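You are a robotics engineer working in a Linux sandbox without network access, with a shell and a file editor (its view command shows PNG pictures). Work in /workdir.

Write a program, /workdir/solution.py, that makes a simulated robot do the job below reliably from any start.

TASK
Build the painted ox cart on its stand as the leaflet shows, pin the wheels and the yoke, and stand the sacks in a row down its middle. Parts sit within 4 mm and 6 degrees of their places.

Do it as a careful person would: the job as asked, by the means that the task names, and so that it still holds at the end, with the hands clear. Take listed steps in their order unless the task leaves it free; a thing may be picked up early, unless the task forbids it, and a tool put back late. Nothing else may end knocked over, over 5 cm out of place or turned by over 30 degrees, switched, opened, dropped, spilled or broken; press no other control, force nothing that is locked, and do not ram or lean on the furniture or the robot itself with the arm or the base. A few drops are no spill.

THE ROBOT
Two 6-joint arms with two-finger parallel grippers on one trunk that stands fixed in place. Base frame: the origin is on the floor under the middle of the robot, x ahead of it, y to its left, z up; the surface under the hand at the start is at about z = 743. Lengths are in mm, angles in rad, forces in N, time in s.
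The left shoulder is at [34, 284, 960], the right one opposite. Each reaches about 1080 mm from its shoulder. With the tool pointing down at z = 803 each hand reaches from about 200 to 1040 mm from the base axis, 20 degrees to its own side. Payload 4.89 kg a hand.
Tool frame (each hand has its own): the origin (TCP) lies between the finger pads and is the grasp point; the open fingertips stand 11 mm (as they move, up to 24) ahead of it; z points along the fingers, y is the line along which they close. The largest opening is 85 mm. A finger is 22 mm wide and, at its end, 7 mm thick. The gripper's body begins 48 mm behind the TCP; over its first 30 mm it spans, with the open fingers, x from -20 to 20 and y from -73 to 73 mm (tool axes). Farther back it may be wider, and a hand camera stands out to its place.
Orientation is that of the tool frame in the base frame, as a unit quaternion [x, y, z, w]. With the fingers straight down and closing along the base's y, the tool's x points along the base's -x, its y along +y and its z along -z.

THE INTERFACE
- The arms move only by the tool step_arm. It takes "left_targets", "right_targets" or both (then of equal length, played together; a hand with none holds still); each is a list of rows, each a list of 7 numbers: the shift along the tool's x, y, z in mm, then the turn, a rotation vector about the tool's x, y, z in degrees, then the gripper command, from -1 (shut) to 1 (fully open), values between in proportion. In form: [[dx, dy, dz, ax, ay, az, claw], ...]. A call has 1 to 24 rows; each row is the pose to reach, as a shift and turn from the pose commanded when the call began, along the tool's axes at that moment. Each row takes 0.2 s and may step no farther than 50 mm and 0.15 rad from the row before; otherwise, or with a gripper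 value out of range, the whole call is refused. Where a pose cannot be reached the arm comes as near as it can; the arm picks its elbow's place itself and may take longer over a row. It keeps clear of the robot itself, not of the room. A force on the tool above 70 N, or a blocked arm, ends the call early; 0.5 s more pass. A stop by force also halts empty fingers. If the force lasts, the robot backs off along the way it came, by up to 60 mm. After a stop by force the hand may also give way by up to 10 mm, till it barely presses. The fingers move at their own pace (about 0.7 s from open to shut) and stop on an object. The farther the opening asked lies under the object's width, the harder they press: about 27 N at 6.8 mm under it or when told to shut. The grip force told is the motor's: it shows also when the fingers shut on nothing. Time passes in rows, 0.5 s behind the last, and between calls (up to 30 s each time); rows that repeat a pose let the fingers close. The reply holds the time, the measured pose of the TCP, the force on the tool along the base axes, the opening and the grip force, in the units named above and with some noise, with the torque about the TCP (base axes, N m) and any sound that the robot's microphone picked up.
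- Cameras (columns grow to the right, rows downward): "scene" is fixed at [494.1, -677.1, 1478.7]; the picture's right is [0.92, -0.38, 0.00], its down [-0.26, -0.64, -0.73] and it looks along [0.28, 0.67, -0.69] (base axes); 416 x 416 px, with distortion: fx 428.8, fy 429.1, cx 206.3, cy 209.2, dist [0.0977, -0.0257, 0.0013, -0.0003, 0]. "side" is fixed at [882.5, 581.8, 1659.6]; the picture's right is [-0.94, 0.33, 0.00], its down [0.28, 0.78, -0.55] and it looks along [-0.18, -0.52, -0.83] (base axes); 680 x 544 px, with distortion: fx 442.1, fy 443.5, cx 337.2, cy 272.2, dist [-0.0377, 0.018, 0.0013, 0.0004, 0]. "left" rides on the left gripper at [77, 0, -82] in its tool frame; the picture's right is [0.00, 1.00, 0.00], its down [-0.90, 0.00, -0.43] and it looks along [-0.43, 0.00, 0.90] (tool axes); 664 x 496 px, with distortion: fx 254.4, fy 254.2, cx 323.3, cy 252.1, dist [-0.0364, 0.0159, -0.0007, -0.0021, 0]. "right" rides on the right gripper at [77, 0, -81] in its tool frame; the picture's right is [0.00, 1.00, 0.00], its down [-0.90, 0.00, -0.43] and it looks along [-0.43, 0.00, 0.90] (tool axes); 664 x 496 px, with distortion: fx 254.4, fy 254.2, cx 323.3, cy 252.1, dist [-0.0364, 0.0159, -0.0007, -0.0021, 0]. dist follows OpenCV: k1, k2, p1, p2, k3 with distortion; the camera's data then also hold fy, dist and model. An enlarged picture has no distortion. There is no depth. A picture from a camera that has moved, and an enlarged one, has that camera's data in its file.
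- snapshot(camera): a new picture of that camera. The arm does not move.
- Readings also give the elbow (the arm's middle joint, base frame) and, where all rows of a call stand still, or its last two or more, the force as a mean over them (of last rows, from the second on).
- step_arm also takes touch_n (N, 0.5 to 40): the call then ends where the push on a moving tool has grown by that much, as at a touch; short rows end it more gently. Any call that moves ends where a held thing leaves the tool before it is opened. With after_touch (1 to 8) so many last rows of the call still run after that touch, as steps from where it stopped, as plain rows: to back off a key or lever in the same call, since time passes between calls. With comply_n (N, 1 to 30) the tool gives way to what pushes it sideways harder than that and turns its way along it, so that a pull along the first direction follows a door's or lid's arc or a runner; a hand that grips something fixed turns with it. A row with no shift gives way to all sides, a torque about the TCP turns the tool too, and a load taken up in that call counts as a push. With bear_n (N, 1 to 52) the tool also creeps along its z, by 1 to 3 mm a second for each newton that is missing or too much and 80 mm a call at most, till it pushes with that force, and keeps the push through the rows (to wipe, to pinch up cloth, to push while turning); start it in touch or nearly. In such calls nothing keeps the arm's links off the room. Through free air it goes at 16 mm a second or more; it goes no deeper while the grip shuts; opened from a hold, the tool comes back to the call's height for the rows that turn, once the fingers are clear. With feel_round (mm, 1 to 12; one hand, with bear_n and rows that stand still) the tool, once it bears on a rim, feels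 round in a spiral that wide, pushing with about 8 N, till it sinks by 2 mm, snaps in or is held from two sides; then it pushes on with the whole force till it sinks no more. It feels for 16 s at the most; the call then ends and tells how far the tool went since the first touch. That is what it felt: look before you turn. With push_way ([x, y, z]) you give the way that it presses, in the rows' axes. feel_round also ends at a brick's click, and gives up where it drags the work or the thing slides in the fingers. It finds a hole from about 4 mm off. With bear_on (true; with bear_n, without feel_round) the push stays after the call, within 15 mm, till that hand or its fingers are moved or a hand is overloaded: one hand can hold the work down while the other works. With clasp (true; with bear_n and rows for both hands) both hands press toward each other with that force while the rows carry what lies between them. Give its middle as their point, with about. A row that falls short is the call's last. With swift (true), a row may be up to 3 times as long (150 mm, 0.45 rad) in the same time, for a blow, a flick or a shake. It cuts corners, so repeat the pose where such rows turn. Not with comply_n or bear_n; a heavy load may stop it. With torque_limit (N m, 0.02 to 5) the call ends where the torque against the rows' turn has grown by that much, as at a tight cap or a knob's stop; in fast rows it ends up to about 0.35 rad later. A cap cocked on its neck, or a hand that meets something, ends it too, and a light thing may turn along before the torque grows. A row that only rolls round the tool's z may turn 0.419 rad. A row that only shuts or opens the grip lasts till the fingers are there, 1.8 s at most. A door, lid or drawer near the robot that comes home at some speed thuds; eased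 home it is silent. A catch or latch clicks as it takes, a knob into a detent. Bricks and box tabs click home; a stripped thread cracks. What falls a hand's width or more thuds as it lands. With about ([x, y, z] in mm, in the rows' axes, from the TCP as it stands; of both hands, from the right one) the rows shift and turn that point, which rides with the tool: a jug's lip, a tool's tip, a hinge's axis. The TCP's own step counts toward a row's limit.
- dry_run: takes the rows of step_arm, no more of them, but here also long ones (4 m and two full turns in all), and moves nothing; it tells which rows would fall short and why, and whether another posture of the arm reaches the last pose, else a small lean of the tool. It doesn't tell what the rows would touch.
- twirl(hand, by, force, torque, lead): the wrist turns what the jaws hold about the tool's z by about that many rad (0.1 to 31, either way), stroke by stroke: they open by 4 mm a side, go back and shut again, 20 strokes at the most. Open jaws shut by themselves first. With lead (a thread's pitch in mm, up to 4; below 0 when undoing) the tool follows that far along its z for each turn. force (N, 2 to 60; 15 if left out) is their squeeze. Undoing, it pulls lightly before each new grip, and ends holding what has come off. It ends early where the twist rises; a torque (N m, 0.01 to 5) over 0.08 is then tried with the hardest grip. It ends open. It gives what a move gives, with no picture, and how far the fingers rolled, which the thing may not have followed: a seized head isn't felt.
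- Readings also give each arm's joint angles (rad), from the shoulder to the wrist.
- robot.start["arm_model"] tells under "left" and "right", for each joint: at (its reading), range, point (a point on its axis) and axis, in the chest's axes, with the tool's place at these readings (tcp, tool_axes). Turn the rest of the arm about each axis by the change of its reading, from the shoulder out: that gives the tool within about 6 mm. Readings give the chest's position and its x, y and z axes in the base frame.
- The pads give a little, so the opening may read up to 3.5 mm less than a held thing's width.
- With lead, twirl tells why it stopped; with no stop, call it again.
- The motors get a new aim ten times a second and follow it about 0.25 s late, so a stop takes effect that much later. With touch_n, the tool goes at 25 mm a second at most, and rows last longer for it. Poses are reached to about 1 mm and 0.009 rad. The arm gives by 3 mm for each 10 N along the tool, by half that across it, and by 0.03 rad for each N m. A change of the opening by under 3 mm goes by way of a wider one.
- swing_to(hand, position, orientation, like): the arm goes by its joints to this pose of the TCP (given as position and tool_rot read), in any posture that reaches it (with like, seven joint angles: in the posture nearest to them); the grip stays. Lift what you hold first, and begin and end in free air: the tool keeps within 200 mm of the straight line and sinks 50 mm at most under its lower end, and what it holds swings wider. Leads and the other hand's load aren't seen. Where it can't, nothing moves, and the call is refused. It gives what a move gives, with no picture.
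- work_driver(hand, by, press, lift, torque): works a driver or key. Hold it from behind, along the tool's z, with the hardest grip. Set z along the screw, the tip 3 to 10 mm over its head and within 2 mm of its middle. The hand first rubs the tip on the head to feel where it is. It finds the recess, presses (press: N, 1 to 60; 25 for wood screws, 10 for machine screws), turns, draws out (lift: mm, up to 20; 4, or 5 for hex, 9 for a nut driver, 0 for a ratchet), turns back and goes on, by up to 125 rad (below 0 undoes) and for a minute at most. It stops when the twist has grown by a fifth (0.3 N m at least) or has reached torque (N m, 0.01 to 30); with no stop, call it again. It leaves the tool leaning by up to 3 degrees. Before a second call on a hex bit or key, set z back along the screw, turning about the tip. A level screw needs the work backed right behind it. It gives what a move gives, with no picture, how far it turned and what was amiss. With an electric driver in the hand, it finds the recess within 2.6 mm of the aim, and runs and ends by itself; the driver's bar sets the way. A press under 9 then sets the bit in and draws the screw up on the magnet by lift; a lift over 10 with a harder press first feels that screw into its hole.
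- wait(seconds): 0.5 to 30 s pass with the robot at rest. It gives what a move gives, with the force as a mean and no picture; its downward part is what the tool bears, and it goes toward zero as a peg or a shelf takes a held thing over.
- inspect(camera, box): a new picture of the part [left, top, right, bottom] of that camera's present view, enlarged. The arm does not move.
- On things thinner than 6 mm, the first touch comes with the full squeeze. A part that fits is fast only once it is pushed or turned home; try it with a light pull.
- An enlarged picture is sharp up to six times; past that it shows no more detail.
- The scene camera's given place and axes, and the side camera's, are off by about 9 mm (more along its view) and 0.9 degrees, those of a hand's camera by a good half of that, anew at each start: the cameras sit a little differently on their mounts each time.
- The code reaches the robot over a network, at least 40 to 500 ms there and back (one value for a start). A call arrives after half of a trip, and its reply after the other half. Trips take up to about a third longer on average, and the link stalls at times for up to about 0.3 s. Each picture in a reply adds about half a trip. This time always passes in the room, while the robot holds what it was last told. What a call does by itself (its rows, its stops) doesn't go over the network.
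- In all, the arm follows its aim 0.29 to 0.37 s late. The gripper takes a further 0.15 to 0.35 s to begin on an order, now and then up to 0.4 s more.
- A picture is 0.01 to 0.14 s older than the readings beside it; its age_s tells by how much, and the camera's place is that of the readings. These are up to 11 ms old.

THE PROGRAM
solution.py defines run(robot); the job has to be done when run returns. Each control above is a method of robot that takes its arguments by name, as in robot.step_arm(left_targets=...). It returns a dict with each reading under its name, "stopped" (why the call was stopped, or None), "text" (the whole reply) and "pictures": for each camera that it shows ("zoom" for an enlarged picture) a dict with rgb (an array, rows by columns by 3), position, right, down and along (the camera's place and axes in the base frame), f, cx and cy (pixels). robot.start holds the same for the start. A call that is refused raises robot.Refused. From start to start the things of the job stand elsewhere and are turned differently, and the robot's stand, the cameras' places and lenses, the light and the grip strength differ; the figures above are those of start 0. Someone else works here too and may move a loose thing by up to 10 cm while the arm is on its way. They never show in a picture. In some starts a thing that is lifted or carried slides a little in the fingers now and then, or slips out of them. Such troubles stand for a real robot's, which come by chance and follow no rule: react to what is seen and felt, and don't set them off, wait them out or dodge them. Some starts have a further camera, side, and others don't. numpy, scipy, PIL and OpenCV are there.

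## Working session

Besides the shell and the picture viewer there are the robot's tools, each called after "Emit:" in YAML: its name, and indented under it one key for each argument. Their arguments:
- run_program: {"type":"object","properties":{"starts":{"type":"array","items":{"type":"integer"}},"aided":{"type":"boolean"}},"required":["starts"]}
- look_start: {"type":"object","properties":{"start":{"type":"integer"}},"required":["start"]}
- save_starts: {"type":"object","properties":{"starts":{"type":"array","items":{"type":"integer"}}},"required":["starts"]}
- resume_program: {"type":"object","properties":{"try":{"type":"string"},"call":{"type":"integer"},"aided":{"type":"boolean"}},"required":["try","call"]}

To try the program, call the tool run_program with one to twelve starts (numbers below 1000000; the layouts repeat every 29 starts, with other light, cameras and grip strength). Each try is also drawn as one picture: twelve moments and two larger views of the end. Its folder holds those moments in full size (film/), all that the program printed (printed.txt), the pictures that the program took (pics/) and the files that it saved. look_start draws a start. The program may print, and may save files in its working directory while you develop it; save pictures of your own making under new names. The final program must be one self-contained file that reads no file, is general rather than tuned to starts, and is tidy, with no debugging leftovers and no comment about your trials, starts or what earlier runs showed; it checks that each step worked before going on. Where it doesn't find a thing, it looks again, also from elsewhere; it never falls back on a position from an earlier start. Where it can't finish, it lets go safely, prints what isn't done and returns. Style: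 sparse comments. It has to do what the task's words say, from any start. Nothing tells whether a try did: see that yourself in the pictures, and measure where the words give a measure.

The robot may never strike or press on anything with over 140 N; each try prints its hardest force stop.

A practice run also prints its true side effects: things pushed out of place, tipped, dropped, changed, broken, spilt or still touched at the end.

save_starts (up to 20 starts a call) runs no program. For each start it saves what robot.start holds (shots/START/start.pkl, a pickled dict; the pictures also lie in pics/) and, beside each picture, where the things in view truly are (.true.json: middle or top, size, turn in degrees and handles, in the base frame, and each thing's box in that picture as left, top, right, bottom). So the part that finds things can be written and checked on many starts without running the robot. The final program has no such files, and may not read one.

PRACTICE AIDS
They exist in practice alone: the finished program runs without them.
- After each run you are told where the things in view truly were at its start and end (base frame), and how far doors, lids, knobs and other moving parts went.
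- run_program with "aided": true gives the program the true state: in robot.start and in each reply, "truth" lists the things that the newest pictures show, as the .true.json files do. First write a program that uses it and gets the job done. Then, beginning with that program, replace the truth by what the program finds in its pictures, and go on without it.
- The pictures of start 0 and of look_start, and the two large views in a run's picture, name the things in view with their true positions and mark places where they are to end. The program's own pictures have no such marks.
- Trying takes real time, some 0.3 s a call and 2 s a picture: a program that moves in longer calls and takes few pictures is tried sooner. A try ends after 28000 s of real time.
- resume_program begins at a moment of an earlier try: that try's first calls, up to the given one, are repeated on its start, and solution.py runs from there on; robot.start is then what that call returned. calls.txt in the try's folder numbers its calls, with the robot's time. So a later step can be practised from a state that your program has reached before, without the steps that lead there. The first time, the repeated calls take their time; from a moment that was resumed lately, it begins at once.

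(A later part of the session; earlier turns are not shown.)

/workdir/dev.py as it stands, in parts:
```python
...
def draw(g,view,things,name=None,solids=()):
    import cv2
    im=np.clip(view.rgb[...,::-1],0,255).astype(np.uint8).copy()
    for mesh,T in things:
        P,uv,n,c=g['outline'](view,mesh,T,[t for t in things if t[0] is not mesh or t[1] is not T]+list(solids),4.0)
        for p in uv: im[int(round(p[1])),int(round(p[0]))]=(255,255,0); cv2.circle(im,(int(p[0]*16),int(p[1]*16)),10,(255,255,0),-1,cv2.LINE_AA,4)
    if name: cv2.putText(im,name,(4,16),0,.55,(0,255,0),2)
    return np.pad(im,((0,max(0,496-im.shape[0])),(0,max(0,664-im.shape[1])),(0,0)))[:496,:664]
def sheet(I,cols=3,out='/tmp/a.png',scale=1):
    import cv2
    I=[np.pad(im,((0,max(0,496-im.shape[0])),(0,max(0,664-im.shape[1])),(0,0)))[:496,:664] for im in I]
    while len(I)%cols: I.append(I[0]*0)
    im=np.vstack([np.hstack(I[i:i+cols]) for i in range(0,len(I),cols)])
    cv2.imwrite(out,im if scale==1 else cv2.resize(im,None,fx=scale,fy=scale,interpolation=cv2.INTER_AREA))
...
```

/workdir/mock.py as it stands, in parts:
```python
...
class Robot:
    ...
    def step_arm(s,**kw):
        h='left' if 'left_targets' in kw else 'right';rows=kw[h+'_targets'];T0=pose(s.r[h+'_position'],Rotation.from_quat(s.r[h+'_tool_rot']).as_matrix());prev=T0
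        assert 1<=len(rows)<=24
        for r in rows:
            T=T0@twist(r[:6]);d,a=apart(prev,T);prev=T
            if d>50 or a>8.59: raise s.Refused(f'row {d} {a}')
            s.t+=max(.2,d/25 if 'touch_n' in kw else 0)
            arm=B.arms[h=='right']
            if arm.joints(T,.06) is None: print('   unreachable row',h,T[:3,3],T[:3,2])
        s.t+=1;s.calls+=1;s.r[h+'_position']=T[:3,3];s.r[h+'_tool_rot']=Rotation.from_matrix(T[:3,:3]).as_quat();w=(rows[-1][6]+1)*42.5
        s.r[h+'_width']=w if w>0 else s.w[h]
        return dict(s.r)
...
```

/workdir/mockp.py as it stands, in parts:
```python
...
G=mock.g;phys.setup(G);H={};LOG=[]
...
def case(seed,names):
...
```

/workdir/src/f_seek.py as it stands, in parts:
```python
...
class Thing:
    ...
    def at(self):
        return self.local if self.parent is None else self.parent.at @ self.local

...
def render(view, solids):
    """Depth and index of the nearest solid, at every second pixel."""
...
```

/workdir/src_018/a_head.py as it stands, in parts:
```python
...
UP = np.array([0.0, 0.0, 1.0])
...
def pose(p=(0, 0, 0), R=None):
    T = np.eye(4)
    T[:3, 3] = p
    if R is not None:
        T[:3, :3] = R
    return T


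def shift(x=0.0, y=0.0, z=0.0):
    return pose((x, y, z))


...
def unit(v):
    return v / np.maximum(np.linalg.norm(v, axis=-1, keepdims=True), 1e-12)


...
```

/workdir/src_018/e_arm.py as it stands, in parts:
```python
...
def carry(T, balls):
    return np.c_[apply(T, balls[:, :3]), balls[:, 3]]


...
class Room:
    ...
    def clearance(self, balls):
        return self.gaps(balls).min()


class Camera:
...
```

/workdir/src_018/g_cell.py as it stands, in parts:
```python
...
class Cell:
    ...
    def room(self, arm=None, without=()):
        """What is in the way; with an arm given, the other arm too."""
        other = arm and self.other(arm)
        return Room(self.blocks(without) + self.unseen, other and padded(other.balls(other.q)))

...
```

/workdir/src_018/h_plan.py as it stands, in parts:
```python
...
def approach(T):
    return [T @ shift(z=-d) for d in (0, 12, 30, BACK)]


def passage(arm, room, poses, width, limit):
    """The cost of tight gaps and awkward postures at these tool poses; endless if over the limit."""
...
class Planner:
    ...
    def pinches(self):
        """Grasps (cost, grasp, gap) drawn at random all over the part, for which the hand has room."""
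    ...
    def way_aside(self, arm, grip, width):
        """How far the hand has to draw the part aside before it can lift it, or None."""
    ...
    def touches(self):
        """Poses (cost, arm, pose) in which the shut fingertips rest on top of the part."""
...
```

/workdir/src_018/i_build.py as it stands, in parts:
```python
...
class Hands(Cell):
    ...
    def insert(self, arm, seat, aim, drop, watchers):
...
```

```bash
cd /workdir; cat > /tmp/d3.py <<'E'
from mockp import *
import mockp,cv2
P=G['Planner'];r0=P.rescue;I=[]
def picture(B,part,extra=()):
    import cv2
    for d in ((-.6,0,.8),(0,-.8,.6),(0.01,0,1)):
        v=G['View'].__new__(G['View']);v.camera=Camera();v.f=700;v.centre=np.array([332,248.]);v.size=np.array([664,496]);v.blockers=[]
        eye=part.centre+400*unit(np.array(d));z=unit(part.centre-eye);dn=-unit(UP-z*z[2]);v.given=pose(eye,np.c_[np.cross(dn,z),dn,z])
        dep,ix=render(v,[(t.kind.mesh,t.at) for t in B.things]);col=np.random.default_rng(1).uniform(60,200,(len(B.things)+1,3));col[-1]=30;col[B.things.index(part)]=(255,60,60)
        v.rgb=cv2.resize(col[ix].astype(np.float32),(664,496));I.append(draw(G,v,[(t.kind.mesh,t.at) for t in B.things]))
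def rescue(self):
    B=self.cell;picture(B,self.part);ps=self.pinches();print(self.kind.name,'covered',self.covered,'pinches',len(ps))
    n=0;w=0
    for (cost,grasp,gap),arm in itertools.product(ps[:150],B.arms):
        if np.isfinite(passage(arm,self.room,approach(self.part.at@grasp.T),grasp.width+2*gap,5)):
            n+=1
            if n<25: w+=self.way_aside(arm,self.part.at@grasp.T,grasp.width) is not None
    skin=carry(self.part.at,np.insert(self.kind.skin[0],3,0,axis=1))
    print('  reachable',n,'ways',w,'touches',len(self.touches()),'clear up',[round(self.room.clearance(carry(shift(z=z),skin)),1) for z in(0,3.5,10,20,30,40,60)])
    raise SystemExit
P.rescue=rescue
for seed in sys.argv[1:]:
    try: case(int(seed),[])
    except SystemExit: pass
sheet(I,3,scale=.6)
E
P=1 ./py /tmp/d3.py 542 566 526 563
```

```text
Trying again: dropped.
sack covered False pinches 1
  reachable 0 ways 0 touches 792 clear up [np.float64(-3.0), np.float64(-0.7), np.float64(-0.7), np.float64(-0.7), np.float64(-0.5), np.float64(0.5), np.float64(6.9)]
Trying again: dropped.
sack covered False pinches 0
  reachable 0 ways 0 touches 695 clear up [np.float64(-3.1), np.float64(0.1), np.float64(0.1), np.float64(0.1), np.float64(0.1), np.float64(0.4), np.float64(7.1)]
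Trying again: dropped.
gate covered False pinches 117
  reachable 0 ways 0 touches 630 clear up [np.float64(-0.4), np.float64(2.2), np.float64(2.3), np.float64(7.5), np.float64(12.1), np.float64(12.5), np.float64(12.9)]
Trying again: dropped.
stake covered False pinches 0
  reachable 0 ways 0 touches 75 clear up [np.float64(-0.5), np.float64(1.1), np.float64(1.1), np.float64(1.7), np.float64(2.4), np.float64(8.4), np.float64(13.7)]
```

View /tmp/a.png

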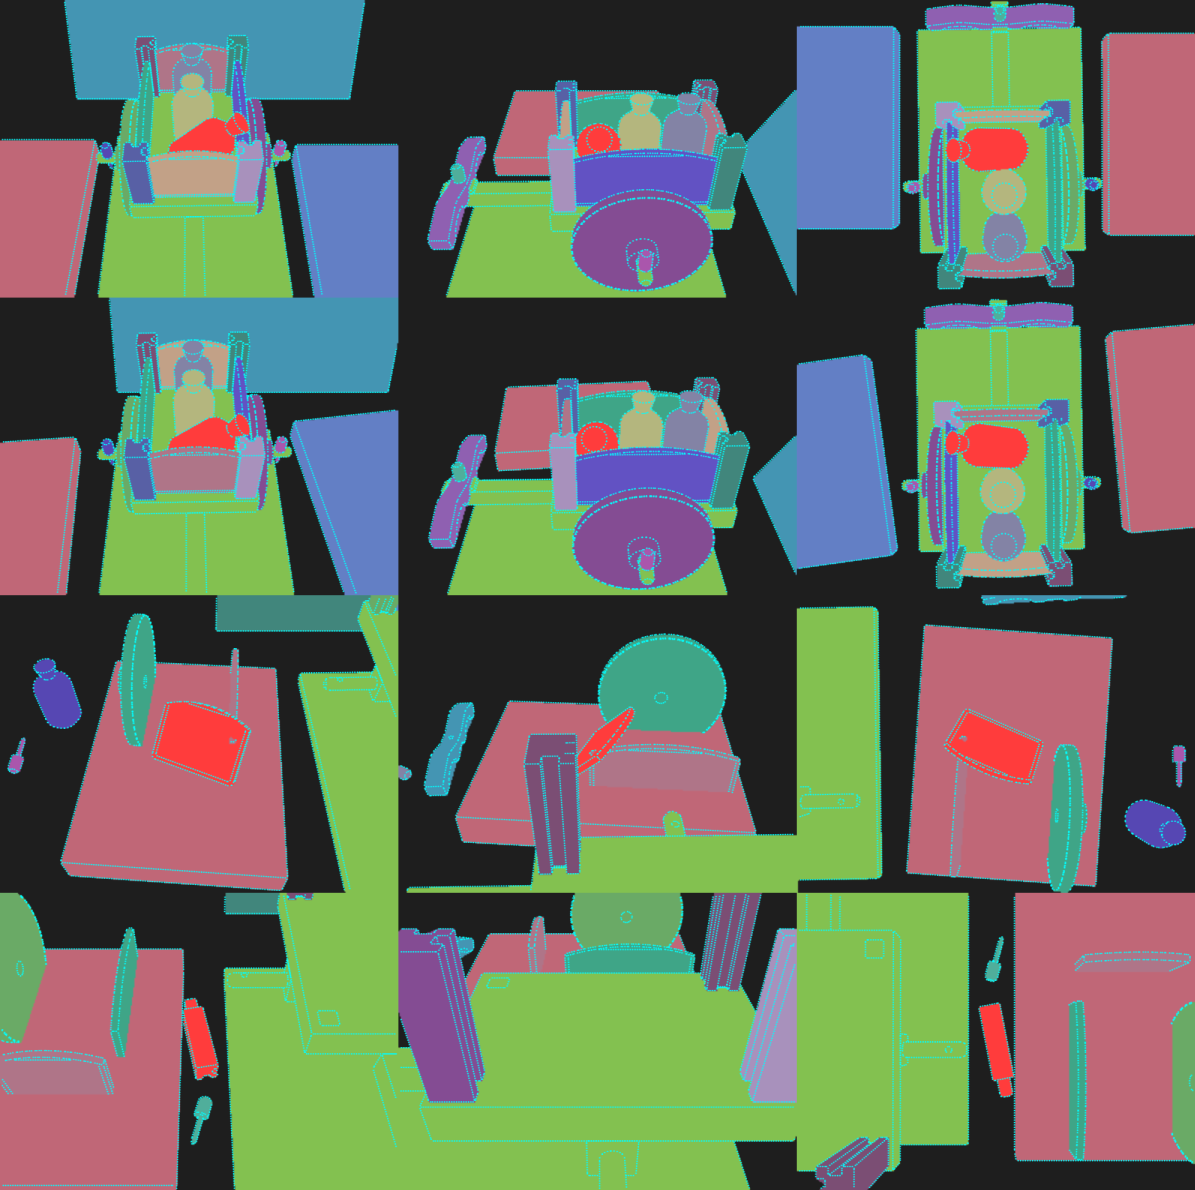

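```bash
cd /workdir; ls; wc -l src/*; cat build.sh
```

```text
__pycache__
alltruth.py
base.py
build.sh
calls.py
colours.pkl
dev.py
devlog.py
drops.py
ed.py
ev.py
fits_side.pkl
ge.py
gt.py
kin.py
mock.py
mockp.py
mont.py
phys.py
pics
pp.py
py
rp.py
runs
sd.py
search_index.pkl
shots
sl.py
solution.py
src
src_013
src_014
src_015a
src_015b
src_016
src_017
src_018
st.py
start0
states.py
summ.py
surveys.py
sv3.py
sweeponly.py
wheels.py
xp.py
    86 src/a_head.py
    95 src/b_mesh.py
   181 src/c_view.py
   352 src/d_parts.py
   326 src/e_arm.py
   285 src/f_seek.py
   313 src/g_cell.py
   301 src/h_plan.py
   372 src/i_build.py
   331 src/j_run.py
  2642 total
#!/bin/bash
# build.sh dev [extra.py] | final
cd /workdir
if [ "$1" = final ]; then cat src/*.py | grep -v '#dev$' > solution.py; else cat src/*.py $2 devlog.py > solution.py; fi
python3 -m py_compile solution.py && wc -l solution.py
```

```bash
cd /workdir; cat src/h_plan.py
```

```text
# ---------------------------------------------------------------- choosing grasps

BACK, STAGE, HOVER, RISE = 65.0, 30.0, 3.5, 30.0
GAPS = (6.0, 3.5, 2.0)
SET_DOWN, HAND_OVER, AIMLESS = 5.0, 10.0, 45.0
Stance = collections.namedtuple('Stance', 'cost spin gap drop')
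Plan = collections.namedtuple('Plan', 'cost arm grasp take direct aside', defaults=[0 * UP])
Meeting = collections.namedtuple('Meeting', 'cost place grasp stance')
Step = collections.namedtuple('Step', 'cost seat meeting')
NO_STANCE = Stance(np.inf, SAME, 0, 0)
NO_PLAN = Plan(np.inf, None, None, NO_STANCE, False)
NO_MEETING = Meeting(np.inf, None, None, NO_STANCE)
NO_STEP = Step(np.inf, None, None)


def way_out(seat):
    """The way in which a part leaves its seat, and how far it goes till it is free."""
    if seat.parent is None:
        return UP, 0.0
    if seat.parent.kind is STAND:
        return seat.at[:3, 2], seat.kind.travel
    return UP, max(0.0, -apply(seat.local, seat.kind.mesh.tris)[..., 2].min())


def approach(T):
    return [T @ shift(z=-d) for d in (0, 12, 30, BACK)]


def passage(arm, room, poses, width, limit):
    """The cost of tight gaps and awkward postures at these tool poses; endless if over the limit."""
    cost = 0.0
    for T in poses:
        q = arm.joints(T)
        gap = 0 if q is None else room.clearance(arm.balls(q, width, NO_LOAD))
        cost += np.inf if gap < 0.2 else 1 / (gap + 0.5) + strain(q) / 8
        if cost >= limit:
            return np.inf
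    return cost


def best_stance(arm, room, hold, width, seat, drops=(0,)):
    """How best to have the tool at hold, in the frame of a part that is at seat, and to get there and away."""
    out, travel = way_out(seat)
    hover = out * (travel + HOVER)
    options = []
    for spin, drop in itertools.product(seat.kind.same, drops):
        T = moved(seat.at, out * drop) @ spin @ hold
        q = arm.joints(T) if T[2, 2] < 0.2 and abs(T[2, 1]) < 0.93 else None
        if q is not None:
            options.append((strain(q) + 4 * abs(T[2, 1]) + drop / 3 + 0.1 * abs(q[5]), spin, drop, T))
    best, fitting = NO_STANCE, 0
    for cost, spin, drop, T in sorted(options, key=by_cost):
        if cost >= best.cost or fitting >= 4:
            break
        way = [moved(T, k * (hover - out * drop)) for k in (0, 0.5, 1)]
        cost += passage(arm, room, way + [arm.raised(way[-1], RISE)], width, best.cost - cost)
        fitting += np.isfinite(best.cost) and np.isfinite(cost)
        for gap in GAPS:
            total = cost + (GAPS[0] - gap) / 3
            if total < best.cost:
                total += passage(arm, room, approach(T), width + 2 * gap, best.cost - total)
                best = min(best, Stance(total, spin, gap, drop), key=by_cost)
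    return best


def hands_gap(giving, giving_span, taking, taking_span):
    """The least gap between two hands while one comes to a part and the other leaves it."""
    a, b = (hand_balls(round(span + 2 * GAPS[0])) for span in (giving_span, taking_span))
    gap = np.inf
    for A, B in [(giving, T) for T in approach(taking)] + [(T, taking) for T in approach(giving)[1:]]:
        gap = min(gap, gap_between(carry(A, a), carry(B, b)))
        if gap < 0:
            break
    return gap


class Planner:
    """Plans the moves of one part while nothing else moves."""

    def __init__(self, cell, part):
        self.cell, self.part, self.kind = cell, part, part.kind
        self.room = cell.room(without=[part])
        self.take, self.put, self.move, self.meeting = map(functools.lru_cache(None), (self.take, self.put, self.move, self.meeting))

    def slides(self, shifts):
        """Whether the part gets no nearer to anything than it is, when so shifted."""
        skin = carry(self.part.at, np.insert(self.kind.skin[0], 3, 0, axis=1))
        tight = min(self.room.clearance(skin), 0.5) - 1
        return all(self.room.clearance(carry(pose(d), skin)) > tight for d in shifts)

    def covered(self):
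        return self.part.parent is None and not self.slides(np.outer(np.arange(5, 61, 8), UP))

    def take(self, arm, grasp, lie):
        stance = NO_STANCE if lie is self.part and self.covered else best_stance(arm, self.room, grasp.T, grasp.span, lie)
        return stance._replace(cost=stance.cost + 4 * self.cell.missed[arm, grasp])

    def put(self, arm, grasp, seat):
        if seat.parent and not grasp.mounts:
            return NO_STANCE
        return best_stance(arm, self.room, grasp.settled, grasp.span, seat, self.kind.drops if seat.parent else (0,))

    def move(self, lie, seat):
        """The best way to take the part from where it lies to a seat in one grasp."""
        best = NO_PLAN
        for grasp, arm in itertools.product(self.kind.grasps, self.cell.arms):
            if grasp.cost < best.cost and grasp.mounts:
                take = self.take(arm, grasp, lie)
                if grasp.cost + take.cost < best.cost:
                    best = min(best, Plan(grasp.cost + take.cost + self.put(arm, grasp, seat).cost, arm, grasp, take, True), key=by_cost)
        return best

    def places(self):
        """Points on the table with room for the part, the roomiest first."""
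        low, high = self.cell.low, self.cell.high
        P = fill([block(low[0] + 60, self.cell.leaflet.at[0, 3] - 160, low[1] + 100, high[1] - 100, TABLE, TABLE)], 20)
        free = depth_in([b for t in self.cell.things if t is not self.part for b in t.blocks()], P + 14 * UP) - self.kind.radius
        edge = np.min([P[:, 0] - low[0], P[:, 1] - low[1], high[1] - P[:, 1]], 0)
        rank = np.where(free > 6, np.minimum(free, 70) - 0.08 * np.abs(P[:, 1]) + 0.4 * np.minimum(edge, 140), -np.inf)
        places = []
        while len(places) < 8 and np.isfinite(rank.max()):
            places.append(P[rank.argmax()])
            rank[np.linalg.norm(P - places[-1], axis=1) < 90] = -np.inf
        return places

    def spots(self):
        """The ways to lay the part on those places."""
        spots = []
        for p, rest, yaw in itertools.product(self.places, self.kind.rests, turns(8)):
            spots.append(Thing(self.kind, moved(yaw @ rest, p - apply(yaw @ rest, self.kind.mesh.middle) * (1, 1, 0))))
        return spots

    def set_down(self, arm, grasp, seat, limit):
        """The best spot for the held part, from which it can go on to the seat."""
        best = Step(limit, None, None)
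        if limit > SET_DOWN + 4:
            spots = sorted(((SET_DOWN + self.put(arm, grasp, spot).cost + self.cell.variety * self.cell.chance.random(), spot)
                            for spot in self.spots), key=by_cost)
            for cost, spot in spots[:24]:
                if cost + 3 < best.cost:
                    best = min(best, Step(cost + min(self.move(spot, seat).cost, AIMLESS), spot, None), key=by_cost)
        return best

    def meeting_place(self, giver, giving, taking, spans):
        """The best (cost, pose) of the part in the air for the two tool poses in its frame."""
        a, b = giving[:3, 2], taking[:3, 2]
        y = unit(b - a) * giver.side
        z = unit(np.cross(np.cross(y, -a - b + 0.01 * giving[:3, 0]), y))
        frame = inv(pose((giving + taking)[:3, 3] / 2, np.c_[np.cross(y, z), y, z]))
        arms, options = (giver, self.cell.other(giver)), []
        for pitch, yaw, roll in itertools.product((0, -40, -80, 40, 90, -130, 180), (0, 35, -35), (0, 25, -25)):
            for k, (p, height) in enumerate(itertools.product(self.places[:3], (170, 260))):
                place = pose(p + height * UP) @ turn('z', yaw) @ turn('x', roll) @ turn('y', pitch) @ frame
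                qs = [arm.joints(place @ T) for arm, T in zip(arms, (giving, taking))]
                if all(q is not None for q in qs):
                    options.append((sum(map(strain, qs)) + 0.15 * k + (abs(pitch) + abs(yaw) + abs(roll)) / 100, place, qs))
        for cost, place, qs in sorted(options, key=by_cost)[:25]:
            balls = [arm.balls(q, span, NO_LOAD) for arm, q, span in zip(arms, qs, spans)]
            q = arms[1].joints(place @ taking @ shift(z=-BACK - STAGE))
            if q is None or gap_between(padded(arms[1].balls(q, spans[1] + 12)), padded(giver.balls(qs[0], spans[0], NO_LOAD))) < 22:
                continue
            if min(gap_between(padded(a)[:Arm.LINK_BALLS], padded(b)) for a, b in (balls, balls[::-1])) > 24:
                tight = sum(passage(arm, self.room, approach(place @ T), span, 1) for arm, T, span in zip(arms, (giving, taking), spans))
                if np.isfinite(tight) and min(map(self.room.clearance, balls)) > 20:
                    return cost + tight, place
        return np.inf, None

    def meeting(self, giver, given, grasp):
        """How the other hand can take the part over with this grasp."""
        options = []
        for spin in self.kind.same[::3 if self.kind.round else 1]:
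            taking = spin @ grasp.T
            if angle(given.settled[:3, 2], taking[:3, 2]) > 55:
                gap = hands_gap(given.settled, given.span, taking, grasp.span)
                if gap > 4:
                    options.append((12 / min(gap, 20), spin, taking))
        for tight, spin, taking in sorted(options, key=by_cost)[:2]:
            cost, place = self.meeting_place(giver, given.settled, taking, (given.span, grasp.span))
            if place is not None:
                return Meeting(tight + cost, place, grasp, Stance(0, spin, GAPS[0], 0))
        return NO_MEETING

    def onward(self, arm, grasp, seat, limit=np.inf, passes=2, mount=True):
        """The best next step with the held part: into the seat, onto the table or into the other hand."""
        best = Step(limit, None, None)
        if mount:
            best = min(best, Step(grasp.cost + 2 * self.put(arm, grasp, seat).cost, seat, None), key=by_cost)
        best = min(best, self.set_down(arm, grasp, seat, best.cost), key=by_cost)
        taker = self.cell.other(arm)
        for left, other in itertools.product(range(passes), self.kind.grasps):
            cost = HAND_OVER + other.cost
            if other.mounts and cost + left * HAND_OVER + 3 < best.cost:
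                cost += 2 * self.put(taker, other, seat).cost + other.cost if left == 0 else 0
                meeting = self.meeting(arm, grasp, other) if cost < best.cost else NO_MEETING
                cost += meeting.cost
                if left and cost < best.cost:
                    cost += self.onward(taker, other, seat, best.cost - cost, left).cost
                best = min(best, Step(cost, None, meeting), key=by_cost)
        return best if best.cost < limit else NO_STEP

    def detour(self, seat, limit):
        """The best first grasp for a way to the seat on which the part is grasped anew."""
        takes = sorted(((grasp.cost + self.take(arm, grasp, self.part).cost + self.cell.variety * self.cell.chance.random(), arm, grasp)
                        for grasp, arm in itertools.product(self.kind.grasps, self.cell.arms)), key=by_cost)
        best = NO_PLAN._replace(cost=limit)
        for passes, (cost, arm, grasp) in itertools.product((0, 1, 2), takes[:14]):
            if cost + passes * (HAND_OVER + 5) < best.cost:
                step = self.onward(arm, grasp, seat, best.cost - cost, passes, mount=False)
                best = min(best, Plan(cost + step.cost, arm, grasp, self.take(arm, grasp, self.part), False), key=by_cost)
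        return best

    def pinches(self):
        """Grasps (cost, grasp, gap) drawn at random all over the part, for which the hand has room."""
        kind, at, chance = self.kind, self.part.at, self.cell.chance
        room = [b for b in self.cell.blocks(without=[self.part]) if depth_in([b], self.part.centre[None])[0] < 200 + kind.radius]
        drawn = collections.defaultdict(list)
        for _ in range(9000):
            (frame, width), spin = (each[chance.integers(len(each))] for each in (kind.waists, kind.same))
            tilt, depth, across = chance.uniform((-180, 2, -9), (180, 13, 9))
            grasp, gap = Grasp(spin @ frame, tilt, width, depth, across), chance.choice((1.5, 3, 5))
            T = at @ grasp.T
            if T[2, 2] < 0 and abs(T[2, 1]) < 0.93:
                grasp.cost = 8 + 2 * abs(T[2, 1]) + 6 / depth + 2 / gap + np.linalg.norm(T[:3, 3] - self.part.centre) / 40
                grasp.mounts = False
                drawn[round(width + 2 * gap)].append((grasp, gap, T))
        options = []
        for opening, group in drawn.items():
            for balls, blocks in itertools.product((hand_balls(opening)[::7], hand_balls(opening)), (room, self.part.blocks())):
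                poses = np.reshape([T for *_, T in group], (-1, 4, 4))
                P = balls[:, :3] @ poses[:, :3, :3].swapaxes(1, 2) + poses[:, None, :3, 3]
                gaps = depth_in(blocks, P.reshape(-1, 3)).reshape(-1, len(balls)) - balls[:, 3]
                group = list(itertools.compress(group, gaps.min(1) > 0.3))
            options += [(grasp.cost, grasp, gap) for grasp, gap, _ in group]
        return sorted(options, key=by_cost)

    def way_aside(self, arm, grip, width):
        """How far the hand has to draw the part aside before it can lift it, or None."""
        back = unit(-grip[:3, 2] * (1, 1, 0))
        for far, side in [(0, 0), *itertools.product((30, 60, 100, 140), (0, 35, -35, 70, -70))]:
            way = far * turn('z', side)[:3, :3] @ back
            shifts = [*(np.linspace(0, way, far // 10 + 1) + HOVER * UP), *(way + np.outer(np.arange(10, 61, 10), UP))]
            if self.slides(shifts) and np.isfinite(passage(arm, self.room, [moved(grip, d) for d in shifts], width, 20)):
                return way
        return None

    def rescue(self):
        """A rough grasp on a part that lies awkwardly, good enough to bring it into the open."""
        options = []
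        for (cost, grasp, gap), arm in itertools.product(self.pinches()[:150], self.cell.arms):
            cost += passage(arm, self.room, approach(self.part.at @ grasp.T), grasp.width + 2 * gap, 5)
            options.append(Plan(cost, arm, grasp, Stance(0, SAME, gap, 0), False))
        for plan in sorted((plan for plan in options if np.isfinite(plan.cost)), key=by_cost)[:25]:
            way = self.way_aside(plan.arm, self.part.at @ plan.grasp.T, plan.grasp.width)
            if way is not None:
                return plan._replace(aside=way)
        return NO_PLAN

    def touches(self):
        """Poses (cost, arm, pose) in which the shut fingertips rest on top of the part."""
        blocks, tips = self.part.blocks(), hand_balls(0)
        P = self.cell.chance.permutation(fill(blocks, 8, 5))[:14]
        for _ in range(60):
            P = P + 1.5 * UP * (depth_in(blocks, P) < 0)[:, None]
        options = []
        for p, (tilt, azimuths), roll in itertools.product(P, ((0, 1), (30, 8), (55, 8), (70, 8)), turns(4)):
            for yaw, arm in itertools.product(turns(azimuths), self.cell.arms):
                T = pose(p) @ yaw @ turn('y', 180 - tilt) @ roll @ shift(z=-finger_reach(0))
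                T = moved(T, (p[2] - lowest(carry(T, tips))) * UP)
                cost = passage(arm, self.room, [T] + approach(moved(T, 8 * UP))[2:], 0, 1.0)
                if np.isfinite(cost) and Room(blocks).clearance(carry(moved(T, 8 * UP), tips)) > 2:
                    options.append((cost + tilt / 60 + np.linalg.norm(p - self.part.centre) / 40, arm, T))
        return sorted(options, key=by_cost)

    def dragging(self):
        """The arm, its pose and the way to draw the part into the open, or None."""
        skin = apply(self.part.at, self.kind.skin[0])
        walls = [b for b in self.cell.blocks(without=[self.part]) if fill([b], 1e4)[:, 2].max() > skin[:, 2].min() + 4]
        ways = []
        for yaw, far in itertools.product(turns(24), (30, 60, 100, 150, 210)):
            way = far * yaw[:3, 0]
            end = self.part.centre + way
            on_table = np.all((end > self.cell.low + 60)[:2] & (end < self.cell.high - 60)[:2])
            if on_table and self.slides(np.linspace(0, way, far // 8 + 1)[1:]):
                free = min(depth_in(walls, skin + way).min(), 30) + self.room.clearance(chain(end + 70 * UP, end + 170 * UP, 50, 20)) / 2
                ways.append((0.05 * far + 0.2 * max(np.hypot(*end[:2]) - 820, 0) - free + 2 * self.cell.variety * self.cell.chance.random(), way))
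        for (_, way), (_, arm, T) in itertools.product(sorted(ways, key=by_cost)[:20], self.touches()[:60]):
            poses = [moved(T, d) for d in np.linspace(way, 0, int(np.linalg.norm(way) / 20) + 1)] + approach(moved(T, way + 8 * UP))[2:]
            if np.isfinite(passage(arm, self.room, poses, 0, 0.4 * len(poses))):
                return arm, T, way
        return None


def share_out(planners, seats):
    """The planner of that part for the first seat which leaves the easiest parts for the other seats."""
    cost = lambda order: sum(min(planner.move(planner.part, seat).cost, 40 - k) for k, (planner, seat) in enumerate(zip(order, seats)))
    return min(itertools.permutations(planners, min(len(planners), len(seats))), key=cost)[0]
```

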